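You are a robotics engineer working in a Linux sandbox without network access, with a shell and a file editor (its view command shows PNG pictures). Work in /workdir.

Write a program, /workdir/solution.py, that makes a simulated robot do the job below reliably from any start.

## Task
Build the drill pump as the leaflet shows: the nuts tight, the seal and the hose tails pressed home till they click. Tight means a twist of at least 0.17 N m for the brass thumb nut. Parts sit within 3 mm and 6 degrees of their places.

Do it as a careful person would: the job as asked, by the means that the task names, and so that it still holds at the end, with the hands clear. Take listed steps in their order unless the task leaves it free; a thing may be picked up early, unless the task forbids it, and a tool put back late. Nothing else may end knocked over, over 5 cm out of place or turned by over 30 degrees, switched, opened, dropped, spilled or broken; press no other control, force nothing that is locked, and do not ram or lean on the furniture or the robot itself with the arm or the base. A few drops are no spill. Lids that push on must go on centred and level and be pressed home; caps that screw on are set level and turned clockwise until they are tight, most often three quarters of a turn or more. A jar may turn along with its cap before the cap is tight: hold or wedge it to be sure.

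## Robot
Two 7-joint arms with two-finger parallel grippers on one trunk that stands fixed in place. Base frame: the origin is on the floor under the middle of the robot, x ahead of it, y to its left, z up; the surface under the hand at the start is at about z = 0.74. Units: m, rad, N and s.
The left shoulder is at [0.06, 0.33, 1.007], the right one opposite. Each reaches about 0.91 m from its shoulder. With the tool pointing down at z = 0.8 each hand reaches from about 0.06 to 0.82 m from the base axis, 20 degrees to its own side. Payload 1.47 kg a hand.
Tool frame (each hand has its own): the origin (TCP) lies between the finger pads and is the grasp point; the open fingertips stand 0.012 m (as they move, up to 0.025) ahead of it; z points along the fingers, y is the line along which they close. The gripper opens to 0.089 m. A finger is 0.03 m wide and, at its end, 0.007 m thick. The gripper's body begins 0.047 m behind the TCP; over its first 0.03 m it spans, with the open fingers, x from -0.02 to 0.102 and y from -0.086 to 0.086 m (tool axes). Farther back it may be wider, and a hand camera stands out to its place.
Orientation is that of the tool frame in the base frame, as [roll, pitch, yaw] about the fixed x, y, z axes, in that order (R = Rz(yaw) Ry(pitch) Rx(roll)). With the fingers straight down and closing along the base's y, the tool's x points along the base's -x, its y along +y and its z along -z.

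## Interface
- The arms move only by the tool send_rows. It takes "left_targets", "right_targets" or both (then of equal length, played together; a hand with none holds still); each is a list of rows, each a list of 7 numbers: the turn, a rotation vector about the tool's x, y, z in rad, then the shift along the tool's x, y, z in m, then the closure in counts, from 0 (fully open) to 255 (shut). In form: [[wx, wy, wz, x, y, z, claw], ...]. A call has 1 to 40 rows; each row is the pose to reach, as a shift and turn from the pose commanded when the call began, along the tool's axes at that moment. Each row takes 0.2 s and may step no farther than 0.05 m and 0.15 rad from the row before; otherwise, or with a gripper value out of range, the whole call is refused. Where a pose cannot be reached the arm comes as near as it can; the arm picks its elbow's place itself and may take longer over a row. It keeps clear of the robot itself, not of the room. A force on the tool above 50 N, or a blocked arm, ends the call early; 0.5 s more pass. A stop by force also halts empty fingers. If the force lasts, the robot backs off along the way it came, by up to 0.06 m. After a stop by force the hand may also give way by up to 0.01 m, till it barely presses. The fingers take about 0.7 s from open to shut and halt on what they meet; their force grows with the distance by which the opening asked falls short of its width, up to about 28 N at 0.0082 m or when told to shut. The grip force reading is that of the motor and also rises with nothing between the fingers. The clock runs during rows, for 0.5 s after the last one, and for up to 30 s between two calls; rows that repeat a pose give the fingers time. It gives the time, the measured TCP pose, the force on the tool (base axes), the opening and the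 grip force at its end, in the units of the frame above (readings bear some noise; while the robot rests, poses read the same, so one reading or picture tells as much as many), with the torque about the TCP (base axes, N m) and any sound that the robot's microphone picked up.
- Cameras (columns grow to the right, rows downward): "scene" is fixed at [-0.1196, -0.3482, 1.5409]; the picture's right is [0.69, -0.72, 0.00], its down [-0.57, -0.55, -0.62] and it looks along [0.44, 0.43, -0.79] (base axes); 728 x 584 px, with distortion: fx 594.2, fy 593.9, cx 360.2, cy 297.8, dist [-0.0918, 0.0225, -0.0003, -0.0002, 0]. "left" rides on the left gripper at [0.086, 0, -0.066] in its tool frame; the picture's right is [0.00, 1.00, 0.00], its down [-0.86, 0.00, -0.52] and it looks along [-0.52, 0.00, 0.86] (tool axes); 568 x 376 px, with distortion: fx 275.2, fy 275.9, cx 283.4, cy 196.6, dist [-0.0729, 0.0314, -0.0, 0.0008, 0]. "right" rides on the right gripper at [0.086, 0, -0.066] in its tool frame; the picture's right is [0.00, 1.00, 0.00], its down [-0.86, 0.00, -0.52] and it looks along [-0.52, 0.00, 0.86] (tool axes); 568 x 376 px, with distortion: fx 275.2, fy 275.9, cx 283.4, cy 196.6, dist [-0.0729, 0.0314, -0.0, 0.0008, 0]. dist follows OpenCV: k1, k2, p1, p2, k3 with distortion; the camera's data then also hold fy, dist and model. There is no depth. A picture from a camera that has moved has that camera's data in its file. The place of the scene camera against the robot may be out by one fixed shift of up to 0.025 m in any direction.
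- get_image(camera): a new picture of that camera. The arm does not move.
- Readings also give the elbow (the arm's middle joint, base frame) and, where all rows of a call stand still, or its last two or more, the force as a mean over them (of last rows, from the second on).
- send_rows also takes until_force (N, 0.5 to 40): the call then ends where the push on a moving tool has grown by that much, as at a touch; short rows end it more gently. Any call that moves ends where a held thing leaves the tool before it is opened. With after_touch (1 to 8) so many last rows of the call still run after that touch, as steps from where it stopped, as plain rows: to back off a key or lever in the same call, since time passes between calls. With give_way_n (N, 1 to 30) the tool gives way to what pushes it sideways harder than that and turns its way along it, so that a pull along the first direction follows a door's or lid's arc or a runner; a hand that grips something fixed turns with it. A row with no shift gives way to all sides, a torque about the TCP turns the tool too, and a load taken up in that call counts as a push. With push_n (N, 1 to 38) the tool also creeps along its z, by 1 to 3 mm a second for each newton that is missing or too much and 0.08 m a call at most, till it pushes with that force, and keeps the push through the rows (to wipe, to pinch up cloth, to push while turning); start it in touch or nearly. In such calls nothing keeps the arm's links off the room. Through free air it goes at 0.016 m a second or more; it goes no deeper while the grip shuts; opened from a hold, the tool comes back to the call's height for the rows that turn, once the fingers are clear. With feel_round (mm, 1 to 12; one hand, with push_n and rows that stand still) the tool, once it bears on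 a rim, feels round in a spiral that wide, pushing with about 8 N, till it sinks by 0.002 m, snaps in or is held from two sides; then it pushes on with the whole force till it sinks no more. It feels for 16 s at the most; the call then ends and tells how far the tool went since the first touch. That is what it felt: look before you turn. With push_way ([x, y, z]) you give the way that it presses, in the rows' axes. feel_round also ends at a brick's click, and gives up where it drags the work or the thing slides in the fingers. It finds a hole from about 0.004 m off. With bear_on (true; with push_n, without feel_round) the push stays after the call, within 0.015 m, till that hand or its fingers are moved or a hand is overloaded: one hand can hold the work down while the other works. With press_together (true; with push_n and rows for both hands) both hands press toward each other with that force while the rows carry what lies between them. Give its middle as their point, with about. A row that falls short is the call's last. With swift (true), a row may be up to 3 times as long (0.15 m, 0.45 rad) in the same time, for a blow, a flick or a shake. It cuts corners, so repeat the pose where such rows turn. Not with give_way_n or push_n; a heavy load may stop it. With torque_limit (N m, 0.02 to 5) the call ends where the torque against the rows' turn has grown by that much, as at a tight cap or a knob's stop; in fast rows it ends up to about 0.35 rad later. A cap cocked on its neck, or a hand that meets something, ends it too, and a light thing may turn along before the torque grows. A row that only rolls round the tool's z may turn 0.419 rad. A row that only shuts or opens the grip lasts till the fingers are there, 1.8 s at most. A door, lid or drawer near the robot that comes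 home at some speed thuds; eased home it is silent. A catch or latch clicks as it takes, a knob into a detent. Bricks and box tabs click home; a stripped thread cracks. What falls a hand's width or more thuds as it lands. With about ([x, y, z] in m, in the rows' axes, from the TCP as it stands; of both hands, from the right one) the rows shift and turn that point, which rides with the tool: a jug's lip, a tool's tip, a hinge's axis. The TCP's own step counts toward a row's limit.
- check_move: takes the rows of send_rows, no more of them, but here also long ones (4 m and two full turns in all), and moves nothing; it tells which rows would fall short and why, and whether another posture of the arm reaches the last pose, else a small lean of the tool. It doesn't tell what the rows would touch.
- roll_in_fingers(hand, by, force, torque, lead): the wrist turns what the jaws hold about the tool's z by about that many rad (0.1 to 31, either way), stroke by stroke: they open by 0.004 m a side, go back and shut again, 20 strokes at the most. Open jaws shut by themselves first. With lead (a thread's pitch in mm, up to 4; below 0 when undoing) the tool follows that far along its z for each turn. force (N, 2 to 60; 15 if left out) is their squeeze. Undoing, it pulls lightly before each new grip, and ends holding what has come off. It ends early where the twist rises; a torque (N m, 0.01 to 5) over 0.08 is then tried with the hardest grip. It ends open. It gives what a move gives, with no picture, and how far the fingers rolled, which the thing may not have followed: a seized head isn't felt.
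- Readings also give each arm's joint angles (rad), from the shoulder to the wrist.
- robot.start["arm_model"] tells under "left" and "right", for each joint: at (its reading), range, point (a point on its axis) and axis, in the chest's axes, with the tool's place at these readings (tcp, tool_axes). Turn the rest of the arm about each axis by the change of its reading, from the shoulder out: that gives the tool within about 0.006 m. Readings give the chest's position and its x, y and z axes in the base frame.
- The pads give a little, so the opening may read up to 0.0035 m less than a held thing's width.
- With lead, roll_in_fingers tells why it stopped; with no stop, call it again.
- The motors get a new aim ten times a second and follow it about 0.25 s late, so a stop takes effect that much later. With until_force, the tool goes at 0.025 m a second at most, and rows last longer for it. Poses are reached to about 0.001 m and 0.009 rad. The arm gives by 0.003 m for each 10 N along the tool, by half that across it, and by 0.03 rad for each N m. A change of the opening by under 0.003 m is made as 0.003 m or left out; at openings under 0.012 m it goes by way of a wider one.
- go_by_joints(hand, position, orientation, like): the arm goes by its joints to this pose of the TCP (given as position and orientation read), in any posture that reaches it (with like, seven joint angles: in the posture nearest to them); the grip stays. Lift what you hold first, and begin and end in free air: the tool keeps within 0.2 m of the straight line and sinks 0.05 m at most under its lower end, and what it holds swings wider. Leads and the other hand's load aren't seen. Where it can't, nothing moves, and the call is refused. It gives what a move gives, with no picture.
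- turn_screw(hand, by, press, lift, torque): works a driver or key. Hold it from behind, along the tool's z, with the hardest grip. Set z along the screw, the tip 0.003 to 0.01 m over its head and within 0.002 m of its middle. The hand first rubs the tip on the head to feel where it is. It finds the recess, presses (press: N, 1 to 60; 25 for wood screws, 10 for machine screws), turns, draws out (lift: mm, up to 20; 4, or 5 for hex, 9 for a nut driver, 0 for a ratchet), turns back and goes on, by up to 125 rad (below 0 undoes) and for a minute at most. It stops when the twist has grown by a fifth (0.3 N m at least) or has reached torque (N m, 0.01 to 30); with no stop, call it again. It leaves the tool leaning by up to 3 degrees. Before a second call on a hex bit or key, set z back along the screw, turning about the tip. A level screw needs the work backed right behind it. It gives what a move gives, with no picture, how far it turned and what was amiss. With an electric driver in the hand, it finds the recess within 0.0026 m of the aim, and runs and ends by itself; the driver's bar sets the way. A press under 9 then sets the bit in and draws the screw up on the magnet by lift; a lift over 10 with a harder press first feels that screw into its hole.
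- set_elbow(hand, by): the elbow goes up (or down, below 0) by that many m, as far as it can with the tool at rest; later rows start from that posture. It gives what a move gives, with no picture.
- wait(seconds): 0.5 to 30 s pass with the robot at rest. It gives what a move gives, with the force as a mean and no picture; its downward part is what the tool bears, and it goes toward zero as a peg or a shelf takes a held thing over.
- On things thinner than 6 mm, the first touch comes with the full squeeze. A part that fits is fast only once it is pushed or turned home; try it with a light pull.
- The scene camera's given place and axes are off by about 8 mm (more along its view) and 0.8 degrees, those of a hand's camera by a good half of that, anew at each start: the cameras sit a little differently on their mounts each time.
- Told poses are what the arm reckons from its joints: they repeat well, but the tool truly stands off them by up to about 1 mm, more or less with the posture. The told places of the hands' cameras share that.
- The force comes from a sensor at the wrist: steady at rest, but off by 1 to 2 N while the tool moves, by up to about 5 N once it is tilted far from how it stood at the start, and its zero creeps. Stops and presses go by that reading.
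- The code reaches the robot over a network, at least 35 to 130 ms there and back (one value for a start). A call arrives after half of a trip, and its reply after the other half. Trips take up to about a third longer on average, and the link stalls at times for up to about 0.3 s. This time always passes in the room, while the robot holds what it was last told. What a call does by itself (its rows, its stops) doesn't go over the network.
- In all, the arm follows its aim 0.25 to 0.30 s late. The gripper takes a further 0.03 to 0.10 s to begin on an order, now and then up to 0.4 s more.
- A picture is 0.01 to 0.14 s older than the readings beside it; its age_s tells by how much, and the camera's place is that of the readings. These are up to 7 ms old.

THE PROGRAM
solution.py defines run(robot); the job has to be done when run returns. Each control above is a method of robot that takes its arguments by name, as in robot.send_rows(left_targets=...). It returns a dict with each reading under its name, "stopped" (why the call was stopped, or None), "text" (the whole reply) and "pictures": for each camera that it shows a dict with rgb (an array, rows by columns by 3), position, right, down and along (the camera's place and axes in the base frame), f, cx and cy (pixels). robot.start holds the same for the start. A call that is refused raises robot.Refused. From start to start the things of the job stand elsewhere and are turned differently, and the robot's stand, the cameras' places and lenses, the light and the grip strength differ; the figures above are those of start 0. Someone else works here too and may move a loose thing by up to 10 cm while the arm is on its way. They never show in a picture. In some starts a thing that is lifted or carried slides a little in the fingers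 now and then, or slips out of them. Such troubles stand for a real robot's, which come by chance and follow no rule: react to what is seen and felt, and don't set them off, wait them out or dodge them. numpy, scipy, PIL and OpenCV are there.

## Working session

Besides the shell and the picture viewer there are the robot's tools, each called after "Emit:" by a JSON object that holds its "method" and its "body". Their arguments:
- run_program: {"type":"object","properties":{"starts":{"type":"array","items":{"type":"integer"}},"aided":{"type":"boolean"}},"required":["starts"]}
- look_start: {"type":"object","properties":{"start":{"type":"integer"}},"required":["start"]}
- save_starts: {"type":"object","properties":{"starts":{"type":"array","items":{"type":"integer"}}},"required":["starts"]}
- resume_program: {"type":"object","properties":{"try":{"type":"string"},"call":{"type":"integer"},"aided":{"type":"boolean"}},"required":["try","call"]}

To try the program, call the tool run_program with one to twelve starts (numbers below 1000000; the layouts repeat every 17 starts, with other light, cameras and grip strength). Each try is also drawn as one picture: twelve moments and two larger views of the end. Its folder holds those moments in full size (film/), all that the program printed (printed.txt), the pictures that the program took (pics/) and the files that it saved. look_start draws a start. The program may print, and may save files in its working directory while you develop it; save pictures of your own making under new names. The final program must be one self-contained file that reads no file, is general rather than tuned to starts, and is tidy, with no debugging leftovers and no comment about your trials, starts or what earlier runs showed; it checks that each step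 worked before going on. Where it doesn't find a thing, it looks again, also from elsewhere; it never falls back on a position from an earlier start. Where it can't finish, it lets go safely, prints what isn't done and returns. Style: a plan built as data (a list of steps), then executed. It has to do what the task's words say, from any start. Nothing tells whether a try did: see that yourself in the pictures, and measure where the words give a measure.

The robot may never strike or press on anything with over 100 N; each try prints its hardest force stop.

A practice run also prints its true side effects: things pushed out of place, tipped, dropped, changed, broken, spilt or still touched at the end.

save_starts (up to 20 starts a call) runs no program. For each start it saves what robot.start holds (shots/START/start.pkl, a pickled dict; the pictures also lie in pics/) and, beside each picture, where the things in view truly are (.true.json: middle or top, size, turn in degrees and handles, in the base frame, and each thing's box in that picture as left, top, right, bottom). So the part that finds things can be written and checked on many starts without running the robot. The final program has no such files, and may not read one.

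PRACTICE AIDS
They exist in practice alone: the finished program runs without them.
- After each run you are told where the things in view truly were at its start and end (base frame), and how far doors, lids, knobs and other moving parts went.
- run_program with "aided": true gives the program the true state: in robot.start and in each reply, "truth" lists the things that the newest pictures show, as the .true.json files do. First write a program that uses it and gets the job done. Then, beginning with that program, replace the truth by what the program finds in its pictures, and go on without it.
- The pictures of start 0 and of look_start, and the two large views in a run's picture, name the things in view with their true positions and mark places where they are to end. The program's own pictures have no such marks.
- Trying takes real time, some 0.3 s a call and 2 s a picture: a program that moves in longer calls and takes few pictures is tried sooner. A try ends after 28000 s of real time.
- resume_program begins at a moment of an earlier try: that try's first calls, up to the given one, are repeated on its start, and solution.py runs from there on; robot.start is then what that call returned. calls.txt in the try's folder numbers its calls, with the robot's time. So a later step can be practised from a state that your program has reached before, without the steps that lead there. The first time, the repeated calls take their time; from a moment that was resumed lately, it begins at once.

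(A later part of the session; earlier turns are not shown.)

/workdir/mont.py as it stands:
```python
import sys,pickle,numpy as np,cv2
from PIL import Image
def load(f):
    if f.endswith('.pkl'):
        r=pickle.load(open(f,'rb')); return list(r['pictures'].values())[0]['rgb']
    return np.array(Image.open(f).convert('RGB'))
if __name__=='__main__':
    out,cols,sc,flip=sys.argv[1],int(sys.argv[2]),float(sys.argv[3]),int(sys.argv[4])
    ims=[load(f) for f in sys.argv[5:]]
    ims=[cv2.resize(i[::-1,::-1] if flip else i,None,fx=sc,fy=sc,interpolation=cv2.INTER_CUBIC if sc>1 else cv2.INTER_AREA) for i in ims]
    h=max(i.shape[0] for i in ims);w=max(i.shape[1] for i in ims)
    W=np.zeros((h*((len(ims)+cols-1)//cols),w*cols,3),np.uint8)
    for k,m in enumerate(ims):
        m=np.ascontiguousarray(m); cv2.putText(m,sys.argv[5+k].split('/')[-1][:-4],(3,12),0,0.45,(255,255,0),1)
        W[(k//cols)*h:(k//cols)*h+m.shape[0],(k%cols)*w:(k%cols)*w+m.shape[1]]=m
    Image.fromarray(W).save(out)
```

```bash
cd /workdir; rm v/a.png; grep -v 0.537 runs/018_start0/printed.txt | cut -c1-420; tail -3 runs/018_start0/calls.txt; python3 mont.py v/a.png 3 1 0 runs/016_start0/{t1,t2}.pkl runs/018_start0/t{3,4,5,6,7,8,9}.pkl
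```

```text
grep: runs/018_start0/printed.txt: No such file or directory
tail: cannot open 'runs/018_start0/calls.txt' for reading: No such file or directory
Traceback (most recent call last):
  File "/workdir/mont.py", line 9, in <module>
    ims=[load(f) for f in sys.argv[5:]]
         ~~~~^^^
  File "/workdir/mont.py", line 5, in load
    r=pickle.load(open(f,'rb')); return list(r['pictures'].values())[0]['rgb']
                  ~~~~^^^^^^^^
FileNotFoundError: [Errno 2] No such file or directory: 'runs/018_start0/t3.pkl'
```

View /workdir/v/a.png

```text
The path /workdir/v/a.png does not exist. Please provide a valid path.
```

Emit:
{"method": "resume_program", "body": {"try": "runs/017_start0", "call": 172, "aided": true}}

```text
start 0: the program ran to its end; ended at 461 s after 21 calls; force stops 1, the hardest at 50 N; side effects: none; picture: runs/018_start0/film.png
truly, at the start (base frame, m): pump rotor middle [0.277, -0.025, 0.791], turned 117.0 degrees; pump vane middle [0.29, 0.27, 0.764], turned 0.0 degrees; pump vane middle [0.29, 0.225, 0.764], turned 0.0 degrees; pump vane middle [0.29, 0.18, 0.764], turned 0.0 degrees; pump vane middle [0.29, 0.135, 0.764], turned 0.0 degrees; pump gasket middle [0.477, -0.185, 0.763], turned -90.0 degrees; pump cover middle [0.541, 0.209, 0.763], turned 65.0 degrees; brass thumb nut middle [0.54, -0.031, 0.761], turned 85.0 degrees; brass thumb nut middle [0.581, 0.014, 0.751], turned 97.0 degrees; brass thumb nut middle [0.209, -0.246, 0.751], turned 98.0 degrees; shaft seal middle [0.554, 0.09, 0.758], turned 69.0 degrees; hose tail middle [0.541, -0.075, 0.764], turned 17.0 degrees; hose tail middle [0.298, -0.172, 0.764], turned -110.0 degrees; pump body middle [0.426, 0.02, 0.784], turned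 -90.0 degrees; pump parts board middle [0.39, 0.02, 0.753], turned -90.0 degrees; chalk reel middle [0.495, -0.366, 0.794], turned -78.0 degrees
truly, at the end (base frame, m): pump rotor middle [0.426, 0.019, 0.798], turned 91.0 degrees; pump gasket middle [0.433, 0.02, 0.794], turned -89.0 degrees; pump cover middle [0.422, 0.026, 0.806], turned 32.0 degrees; brass thumb nut middle [0.472, 0.02, 0.811], turned 67.0 degrees; brass thumb nut middle [0.581, 0.014, 0.751], turned 97.0 degrees; brass thumb nut middle [0.209, -0.246, 0.751], turned 98.0 degrees; shaft seal middle [0.426, 0.02, 0.816], turned 73.0 degrees; hose tail middle [0.537, -0.069, 0.764], turned 107.0 degrees; hose tail middle [0.427, -0.056, 0.806], turned -157.0 degrees; pump body middle [0.427, 0.02, 0.784], turned -89.0 degrees; pump parts board middle [0.39, 0.02, 0.753], turned -90.0 degrees; folded blue work t-shirt middle [0.404, -0.449, 0.769], turned -89.0 degrees; earplug box middle [0.375, -0.365, 0.791], turned -98.0 degrees; folded blue work t-shirt middle [0.421, -0.444, 0.749], turned -91.0 degrees; chalk reel middle [0.495, -0.366, 0.794], turned -78.0 degrees; drill pump leaflet middle [0.758, 0.007, 0.873], turned -97.0 degrees
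26.2 -55.3 842. ] err [ 0.2 -0.1  0. ] [-1. -1.  0.] F [0.4, -0.4, 0.0] T [0.04, 0.06, 0.01] w 0.0241 0.2 t 453.1 [] {}
l go at [426.1 -55.2 841.6] err [ 0.1  0.  -0.4] [-1. -1.  0.] F [0.5, -0.3, 0.2] T [0.03, 0.08, 0.01] w 0.0158 0.1 t 454.1 [] {}
l go{'until_force': 4} at [425.4 -54.7 830.8] err [-0.6  0.5  8.8] [-1. -1.  0.] F [0.5, -0.5, 0.7] T [0.04, 0.05, 0.0] w 0.0158 0.4 t 455.6 ["stopped in row 1 (left hand): the force on the tool changed by as much as was asked; the commanded pose now lies on the row's line, as far along as the tool got"] {}
   TRUTH {'name': 'hose tail', 'centre': [0.537, -0.069, 0.764], 'yaw': 107.0, 'tilt': 90, 'foot_top_z': [0.747, 0.782]}
   TRUTH {'name': 'hose tail', 'centre': [0.425, -0.055, 0.807], 'yaw': -158.0, 'tilt': 0, 'foot_top_z': [0.782, 0.832]}
l go at [425.9 -55.2 831. ] err [ 0.5 -0.5  0.2] [ 2. -0.  0.] F [0.2, -0.4, 0.4] T [0.07, 0.04, 0.0] w 0.0132 26.6 t 456.8 [] {}
l go{'push_n': 32} at [427.  -56.3 829.7] err [ 1.6 -1.6 -1.1] [0. 1. 2.] F [-1.7, 1.7, 1.6] T [0.05, 0.04, 0.04] w 0.0132 26.5 t 458.5 ['heard: snap', 'stops so far: 1, the hardest at 50 N', 'stopped in row 6 (left hand): the force on the tool passed its limit at 50 N (the readings are from after the stop); the commanded pose is now the measured one'] {'heard': 'snap', 'stops so far': '1, the hardest at 50 N'}
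   TRUTH {'name': 'hose tail', 'centre': [0.537, -0.069, 0.764], 'yaw': 107.0, 'tilt': 90, 'foot_top_z': [0.747, 0.782]}
   TRUTH {'name': 'hose tail', 'centre': [0.427, -0.056, 0.806], 'yaw': -157.0, 'tilt': 0, 'foot_top_z': [0.781, 0.831]}
   TRUTH {'name': 'pump body', 'centre': [0.427, 0.02, 0.784], 'yaw': -89.0, 'tilt': 0, 'foot_top_z': [0.752, 0.816]}
l go at [427.  -56.3 829.5] err [ 0.   0.  -0.2] [ 2. -0.  0.] F [0.3, -0.3, -0.3] T [0.05, 0.06, 0.0] w 0.0261 0.1 t 459.7 ['stops so far: 1, the hardest at 50 N'] {'stops so far': '1, the hardest at 50 N'}
l go at [427.  -56.5 888.6] err [ 0.  -0.2 -1.1] [ 2. -0.  0.] F [-0.1, 0.0, -0.3] T [0.0, -0.01, 0.01] w 0.0261 0.0 t 460.8 ['stops so far: 1, the hardest at 50 N'] {'stops so far': '1, the hardest at 50 N'}
   TRUTH {'name': 'hose tail', 'centre': [0.537, -0.069, 0.764], 'yaw': 107.0, 'tilt': 90, 'foot_top_z': [0.747, 0.782]}
   TRUTH {'name': 'hose tail', 'centre': [0.427, -0.056, 0.806], 'yaw': -157.0, 'tilt': 0, 'foot_top_z': [0.781, 0.83]}
   TRUTH {'name': 'pump body', 'centre': [0.427, 0.02, 0.784], 'yaw': -89.0, 'tilt': 0, 'foot_top_z': [0.752, 0.816]}
48.27173447608948
```

```bash
cd /workdir; grep -v 0.537 runs/018_start0/printed.txt | cut -c1-420; tail -3 runs/018_start0/calls.txt; python3 mont.py v/a.png 3 1 0 runs/016_start0/{t1,t2}.pkl runs/018_start0/t{3,4,5,6,7,8,9}.pkl
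```

```text
l go at [407.2 -55.1 849.7] err [ 0.   0.2 -0.3] [-2.  0.  0.] F [0.4, -0.2, -0.6] T [0.01, -0.02, 0.04] w 0.0135 28.3 t 422.8 [] {}
   TRUTH {'name': 'hose tail', 'centre': [0.426, -0.055, 0.823], 'yaw': -153.0, 'tilt': 0, 'foot_top_z': [0.798, 0.848]}
   TRUTH {'name': 'pump body', 'centre': [0.426, 0.021, 0.784], 'yaw': -89.0, 'tilt': 0, 'foot_top_z': [0.752, 0.816]}
l go{'until_force': 4} at [407.1 -55.  842.2] err [-0.1  0.3 10.2] [0. 0. 2.] F [0.5, -0.4, -0.2] T [0.03, 0.03, 0.07] w 0.0135 28.1 t 424.3 ["stopped in row 1 (left hand): the force on the tool changed by as much as was asked; the commanded pose now lies on the row's line, as far along as the tool got"] {}
   TRUTH {'name': 'hose tail', 'centre': [0.426, -0.055, 0.816], 'yaw': -154.0, 'tilt': 0, 'foot_top_z': [0.79, 0.841]}
   TRUTH {'name': 'pump body', 'centre': [0.426, 0.021, 0.784], 'yaw': -89.0, 'tilt': 0, 'foot_top_z': [0.752, 0.816]}
l go{'push_n': 8, 'feel_round': 3, 'push_way': [np.float64(0.8660254037844386), np.float64(0.0), np.float64(0.5000000000000002)]} at [406.5 -55.  832.7] err [-0.6  0.  -9.5] [-13. -11.  43.] F [2.3, -5.6, 5.0] T [-0.12, -0.15, -0.06] w 0.0132 27.9 t 442.1 ['the left tool went since the first touch: [-0.0005, 0.0003, -0.0006]'] {'the left tool went since the first touch': [-0.0005, 0.0003, -0.0006]}
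_gripper_width: 0.0888
right_gripper_force: 0.1
right_joint angles: [-0.742, -0.513, 0.002, 2.423, 0.0, 1.236, 0.833]
right_elbow: [-0.012, -0.2642, 1.2881]
left joints allow a turn about the tool's z of: [2.443, -3.665]
the left tool went since the first touch: [-0.0005, 0.0003, -0.0006]
chest position: [-0.0001, -0.0, 1.0069]
chest axes: [[1.0, 0.0, 0.0], [0.0, 1.0, 0.0002], [0.0, -0.0002, 1.0]]
   TRUTH {'name': 'hose tail', 'centre': [0.426, -0.055, 0.807], 'yaw': -157.0, 'tilt': 1, 'foot_top_z': [0.782, 0.832]}
   TRUTH {'name': 'pump body', 'centre': [0.426, 0.021, 0.784], 'yaw': -89.0, 'tilt': 0, 'foot_top_z': [0.752, 0.816]}
l go at [406.4 -55.1 832.8] err [-0.1 -0.1  0.1] [-12. -11.  45.] F [0.4, -0.2, -0.4] T [0.01, -0.01, 0.04] w 0.0241 0.0 t 443.8 [] {}
l go at [371.  -50.7 857.3] err [-0.9  4.3 -5.4] [ 1.  1. 35.] F [0.4, -0.4, -0.2] T [0.03, 0.01, 0.06] w 0.0241 0.1 t 444.9 [] {}
   TRUTH {'name': 'hose tail', 'centre': [0.426, -0.055, 0.807], 'yaw': -158.0, 'tilt': 0, 'foot_top_z': [0.782, 0.832]}
l go at [371.4 -51.2 927.9] err [ 0.4 -0.5  0.6] [-0.  2. 34.] F [0.6, -0.1, -0.5] T [0.0, -0.02, 0.02] w 0.0241 0.1 t 446.2 [] {}
l jgo 0.000 at [426.1 -54.6 892.1] err [0.1 0.6 0.1] [-1. -1.  3.] F [0.1, -0.2, 0.1] T [0.06, 0.02, 0.0] w 0.0241 0.0 t 450.4 [] {}
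l go{'until_force': 4} at [426.2 -55.3 842. ] err [ 0.2 -0.1  0. ] [-1. -1.  0.] F [0.4, -0.4, 0.0] T [0.04, 0.06, 0.01] w 0.0241 0.2 t 453.1 [] {}
l go at [426.1 -55.2 841.6] err [ 0.1  0.  -0.4] [-1. -1.  0.] F [0.5, -0.3, 0.2] T [0.03, 0.08, 0.01] w 0.0158 0.1 t 454.1 [] {}
l go{'until_force': 4} at [425.4 -54.7 830.8] err [-0.6  0.5  8.8] [-1. -1.  0.] F [0.5, -0.5, 0.7] T [0.04, 0.05, 0.0] w 0.0158 0.4 t 455.6 ["stopped in row 1 (left hand): the force on the tool changed by as much as was asked; the commanded pose now lies on the row's line, as far along as the tool got"] {}
   TRUTH {'name': 'hose tail', 'centre': [0.425, -0.055, 0.807], 'yaw': -158.0, 'tilt': 0, 'foot_top_z': [0.782, 0.832]}
l go at [425.9 -55.2 831. ] err [ 0.5 -0.5  0.2] [ 2. -0.  0.] F [0.2, -0.4, 0.4] T [0.07, 0.04, 0.0] w 0.0132 26.6 t 456.8 [] {}
l go{'push_n': 32} at [427.  -56.3 829.7] err [ 1.6 -1.6 -1.1] [0. 1. 2.] F [-1.7, 1.7, 1.6] T [0.05, 0.04, 0.04] w 0.0132 26.5 t 458.5 ['heard: snap', 'stops so far: 1, the hardest at 50 N', 'stopped in row 6 (left hand): the force on the tool passed its limit at 50 N (the readings are from after the stop); the commanded pose is now the measured one'] {'heard': 'snap', 'stops so far': '1, the hardest at 50 N'}
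   TRUTH {'name': 'hose tail', 'centre': [0.427, -0.056, 0.806], 'yaw': -157.0, 'tilt': 0, 'foot_top_z': [0.781, 0.831]}
   TRUTH {'name': 'pump body', 'centre': [0.427, 0.02, 0.784], 'yaw': -89.0, 'tilt': 0, 'foot_top_z': [0.752, 0.816]}
l go at [427.  -56.3 829.5] err [ 0.   0.  -0.2] [ 2. -0.  0.] F [0.3, -0.3, -0.3] T [0.05, 0.06, 0.0] w 0.0261 0.1 t 459.7 ['stops so far: 1, the hardest at 50 N'] {'stops so far': '1, the hardest at 50 N'}
l go at [427.  -56.5 888.6] err [ 0.  -0.2 -1.1] [ 2. -0.  0.] F [-0.1, 0.0, -0.3] T [0.0, -0.01, 0.01] w 0.0261 0.0 t 460.8 ['stops so far: 1, the hardest at 50 N'] {'stops so far': '1, the hardest at 50 N'}
   TRUTH {'name': 'hose tail', 'centre': [0.427, -0.056, 0.806], 'yaw': -157.0, 'tilt': 0, 'foot_top_z': [0.781, 0.83]}
   TRUTH {'name': 'pump body', 'centre': [0.427, 0.02, 0.784], 'yaw': -89.0, 'tilt': 0, 'foot_top_z': [0.752, 0.816]}
48.27173447608948
191 459.7 s send_rows
192 460.8 s send_rows
193 460.9 s get_image
```

View /workdir/v/a.png

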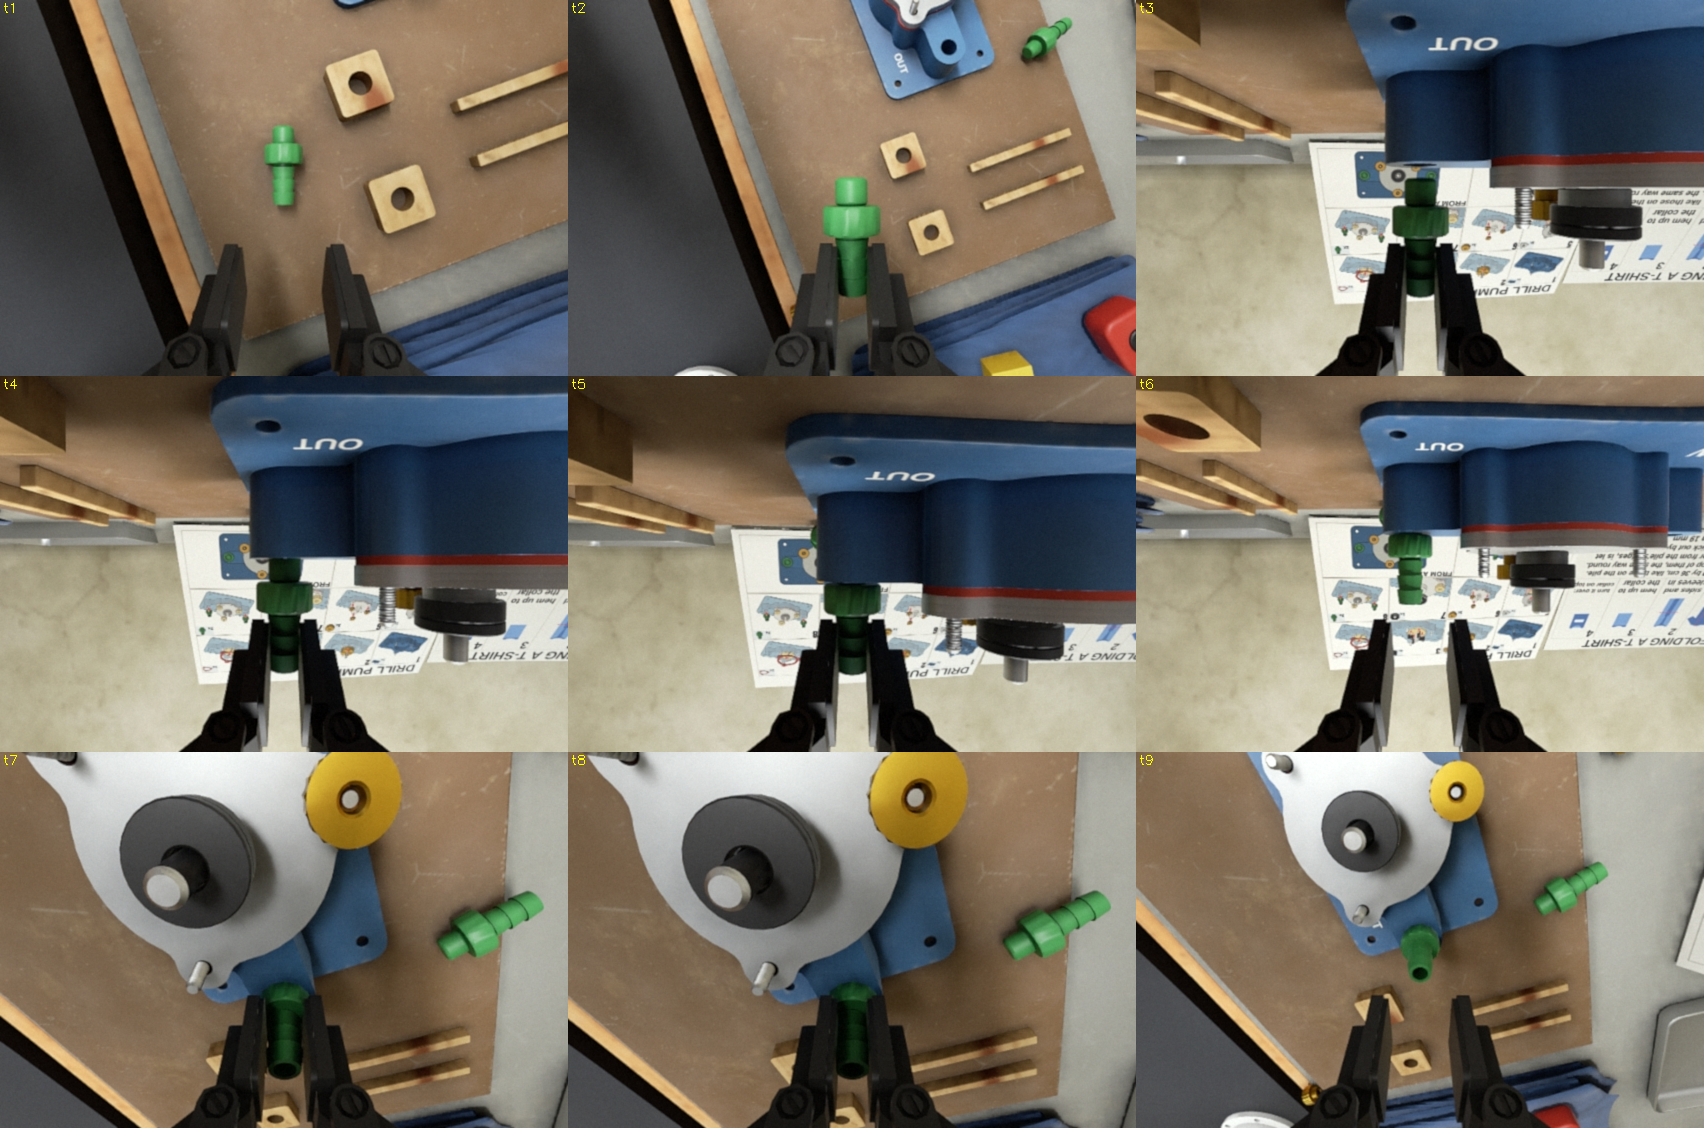

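```bash
cd /workdir && ls && cat ph0.py
```

```text
base0.py
cal0.pkl
dump.py
kin0.py
m_body.py
m_parts.py
m_rect.py
m_small.py
meas.py
mont.py
ph0.py
pics
runs
shots
solution.py
src
start0
t.py
tA.py
tB.py
tC.py
tD.py
tE.py
tF.py
tG.py
tH.py
unp.py
v
import numpy as np, pickle, time
from scipy.spatial.transform import Rotation as Rot
def Rz(a): return Rot.from_rotvec([0,0,np.radians(a)]).as_matrix()
def Ry(a): return Rot.from_rotvec([0,np.radians(a),0]).as_matrix()
def Rx(a): return Rot.from_rotvec([np.radians(a),0,0]).as_matrix()
DOWN=np.diag([-1.,1,-1])
def ori(yaw,lean=0): return Rz(yaw)@Ry(-lean)@DOWN
def tipz(w): return 12+np.sqrt(55**2-(w/2-9)**2)-42.04
def spin(axis, angles):
    k = np.array([[0, -axis[2], axis[1]], [axis[2], 0, -axis[0]], [-axis[1], axis[0], 0]])
    return np.eye(3) + np.sin(angles)[:, None, None] * k + (1 - np.cos(angles))[:, None, None] * (k @ k)
class Kin:
    def __init__(s, start, hand):
        m = start['arm_model'][hand]; o = np.array(start['chest position'])
        s.at = np.array(m['at']); s.lim = np.array(m['range']); s.pt = np.array(m['point']) + o
        s.ax = np.array(m['axis']); s.ax /= np.linalg.norm(s.ax, axis=1)[:, None]
        s.tcp = np.array(m['tcp']) + o; s.R = Rot.from_matrix(np.array(m['tool_axes']).T).as_matrix()
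    def fk(s, q):
        n = len(q); R = np.tile(np.eye(3), (n, 1, 1)); t = np.zeros((n, 3)); P = []; A = []
        for j in range(7):
            p = R @ s.pt[j] + t; P.append(p); A.append(R @ s.ax[j])
            R = R @ spin(s.ax[j], q[:, j] - s.at[j]); t = p - R @ s.pt[j]
        return R @ s.tcp + t, R @ s.R, np.stack(P, 1), np.stack(A, 1)
    def ik(s, p, R, q, it=60):
        q = q.copy(); lo, hi = s.lim[:, 0] + .12, s.lim[:, 1] - .12
        for i in range(it):
            x, X, P, A = s.fk(q)
            e = np.c_[p - x, 0.3 * Rot.from_matrix(R @ X.transpose(0, 2, 1)).as_rotvec()]
            J = np.concatenate([np.cross(A, x[:, None] - P), 0.3 * A], 2).transpose(0, 2, 1)
            J[:, :, 2] = 0
            d = (J.transpose(0, 2, 1) @ np.linalg.solve(J @ J.transpose(0, 2, 1) + 1e-4 * np.eye(6), e[..., None]))[..., 0]
            q = np.clip(q + d * np.minimum(1, .4 / (abs(d).max(1, keepdims=True) + 1e-9)), lo, hi)
        return q, np.linalg.norm(e, axis=1)
    def best(s, p, R, j3=0.):
        seeds = np.array([[j1, .1, j3, 2.1, 0, 1, j7] for j1 in (0., 1.) for j7 in (-2, 0, 2)])
        q, e = s.ik(np.array(p), R, seeds); c = e * 1000 + abs(q[:, 4]) + abs(q[:, 0]); i = c.argmin()
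        return q[i], e[i]
class H:
    def __init__(s,robot,h):
        s.r=robot; s.h=h; s.last=robot.start; s.K=Kin(ST,h); s.p,s.R=s.pose(); s.w=s.last[h+'_gripper_width']*1000
        if s.last[h+'_gripper_force']>10: s.w=0
    def pose(s): return 1000*np.array(s.last[s.h+'_position']),Rot.from_euler('xyz',s.last[s.h+'_orientation']).as_matrix()
    def claw(s): return int(np.clip(round((88.9-s.w)/.3486),0,255))
    def rep(s,tag):
        q,Q=s.pose(); h=s.h
        print(h[0],tag,'at',np.round(q,1),'err',np.round(q-s.p,1),np.round(1000*Rot.from_matrix(Q@s.R.T).as_rotvec()),'F',s.last[h+'_force'],'T',s.last[h+'_torque'],'w',s.last[h+'_gripper_width'],s.last[h+'_gripper_force'],'t',s.last['time_s'],[l for l in s.last['text'].split('\n') if l and not l.startswith(('left','right','chest','time'))],{k:v for k,v in s.last.items() if not k.startswith(('left','right','chest','time','text','pictures','truth','stopped'))})
    def go(s,p=None,R=None,w=None,step=40,hold=0,d=None,**kw):
        if R is None: R=s.R
        if p is None: p=s.p
        if d is not None: p=s.p+d
        if w is not None: s.w=w
        p=np.array(p,float); dd=s.R.T@(p-s.p); v=Rot.from_matrix(s.R.T@R).as_rotvec()
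        n=int(max(1,np.ceil(np.linalg.norm(dd)/step),np.ceil(np.linalg.norm(v)/.13)))
        rows=[[*map(float,v*k/n),*map(float,dd*k/n/1000),s.claw()] for k in range(1,n+1)]; rows+=[rows[-1]]*hold
        s.last=s.r.send_rows(**{s.h+'_targets':rows[:40]},**kw); s.p,s.R=p,R; s.rep('go'+str(kw or ''))
        if s.last['stopped'] or np.linalg.norm(s.pose()[0]-p)>4 or 'push_n' in kw: s.p=s.pose()[0]
        return s.last
    def jgo(s,p,R):
        p=np.array(p,float); q,e=s.K.best(p/1000,R)
        s.last=s.r.go_by_joints(hand=s.h,position=list(map(float,p/1000)),orientation=Rot.from_matrix(R).as_euler('xyz').tolist(),like=q.tolist())
        s.p,s.R=p,R; s.rep('jgo %.3f'%e)
    def wait(s,t=.5): s.last=s.r.wait(seconds=t); s.rep('wait')
    def snap(s,name,c=None):
        r=s.r.get_image(camera=c or s.h); r['state']={k:v for k,v in s.last.items() if k!='pictures'}
        pickle.dump(r,open(name+'.pkl','wb')); s.truth=r.get('truth',[]); return r
    def show(s,*names):
        for t in s.truth:
            if any(n in t['name'] for n in names): print('   TRUTH',{k:v for k,v in t.items() if k not in('box','size')})
    def cam(s,target,dist,R): s.jgo(np.array(target)-dist*R@np.array([-0.5166,0,0.8562])-R@np.array([86.4,0,-66.4]),R)
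ST={'arm_model': {'left': {'at': [0.70424, -0.20089, -0.22811, 2.0272, -0.04677, 1.31057, -2.64889], 'range': [[-3.05433, 3.05433], [-2.02458, 2.05949], [-3.05433, 3.05433], [-0.05236, 3.15905], [-3.05433, 3.05433], [-1.65806, 3.10669], [-3.05433, 3.05433]], 'point': [[0.06, 0.33, 0.0], [0.06, 0.33, 0.0], [0.0155, 0.3678, 0.2871], [0.0613, 0.3444, 0.2973], [0.3722, 0.1817, 0.284], [0.3722, 0.1817, 0.284], [0.4392, 0.1458, 0.1869]], 'axis': [[0.0, 0.0, -1.0], [0.6474, 0.7622, 0.0], [0.152, -0.1291, -0.9799], [0.4617, 0.8859, -0.0451], [-0.8515, 0.4569, 0.2574], [0.4729, 0.8811, 0.0001], [0.0001, -0.0002, 1.0]], 'slides': [False, False, False, False, False, False, False], 'tcp': [0.4392, 0.1458, 0.0371], 'tool_axes': [[-1.0, -0.0002, 0.0001], [-0.0002, 1.0, 0.0002], [-0.0001, 0.0002, -1.0]]}, 'right': {'at': [1.45665, -0.45117, -0.84195, 1.98968, -0.33475, 1.46887, -2.43753], 'range': [[-3.05433, 3.05433], [-2.02458, 2.05949], [-3.05433, 3.05433], [-0.05236, 3.15905], [-3.05433, 3.05433], [-1.65806, 3.10669], [-3.05433, 3.05433]], 'point': [[0.06, -0.33, 0.0], [0.06, -0.33, 0.0], [0.0454, -0.4569, 0.2637], [0.0879, -0.4301, 0.2789], [0.3701, -0.2246, 0.3173], [0.3701, -0.2246, 0.3173], [0.4283, -0.1756, 0.2204]], 'axis': [[0.0, 0.0, 1.0], [-0.9935, 0.1139, 0.0], [-0.0497, -0.4332, 0.8999], [-0.5852, 0.7428, 0.3253], [0.7596, 0.6426, -0.1007], [-0.646, 0.7633, -0.0017], [0.0019, -0.0006, -1.0]], 'slides': [False, False, False, False, False, False, False], 'tcp': [0.4286, -0.1757, 0.0706], 'tool_axes': [[-1.0, 0.0018, -0.0019], [0.0018, 1.0, -0.0006], [0.0019, -0.0006, -1.0]]}}, 'chest position': [-0.0001, 0.0001, 1.0069]}
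```

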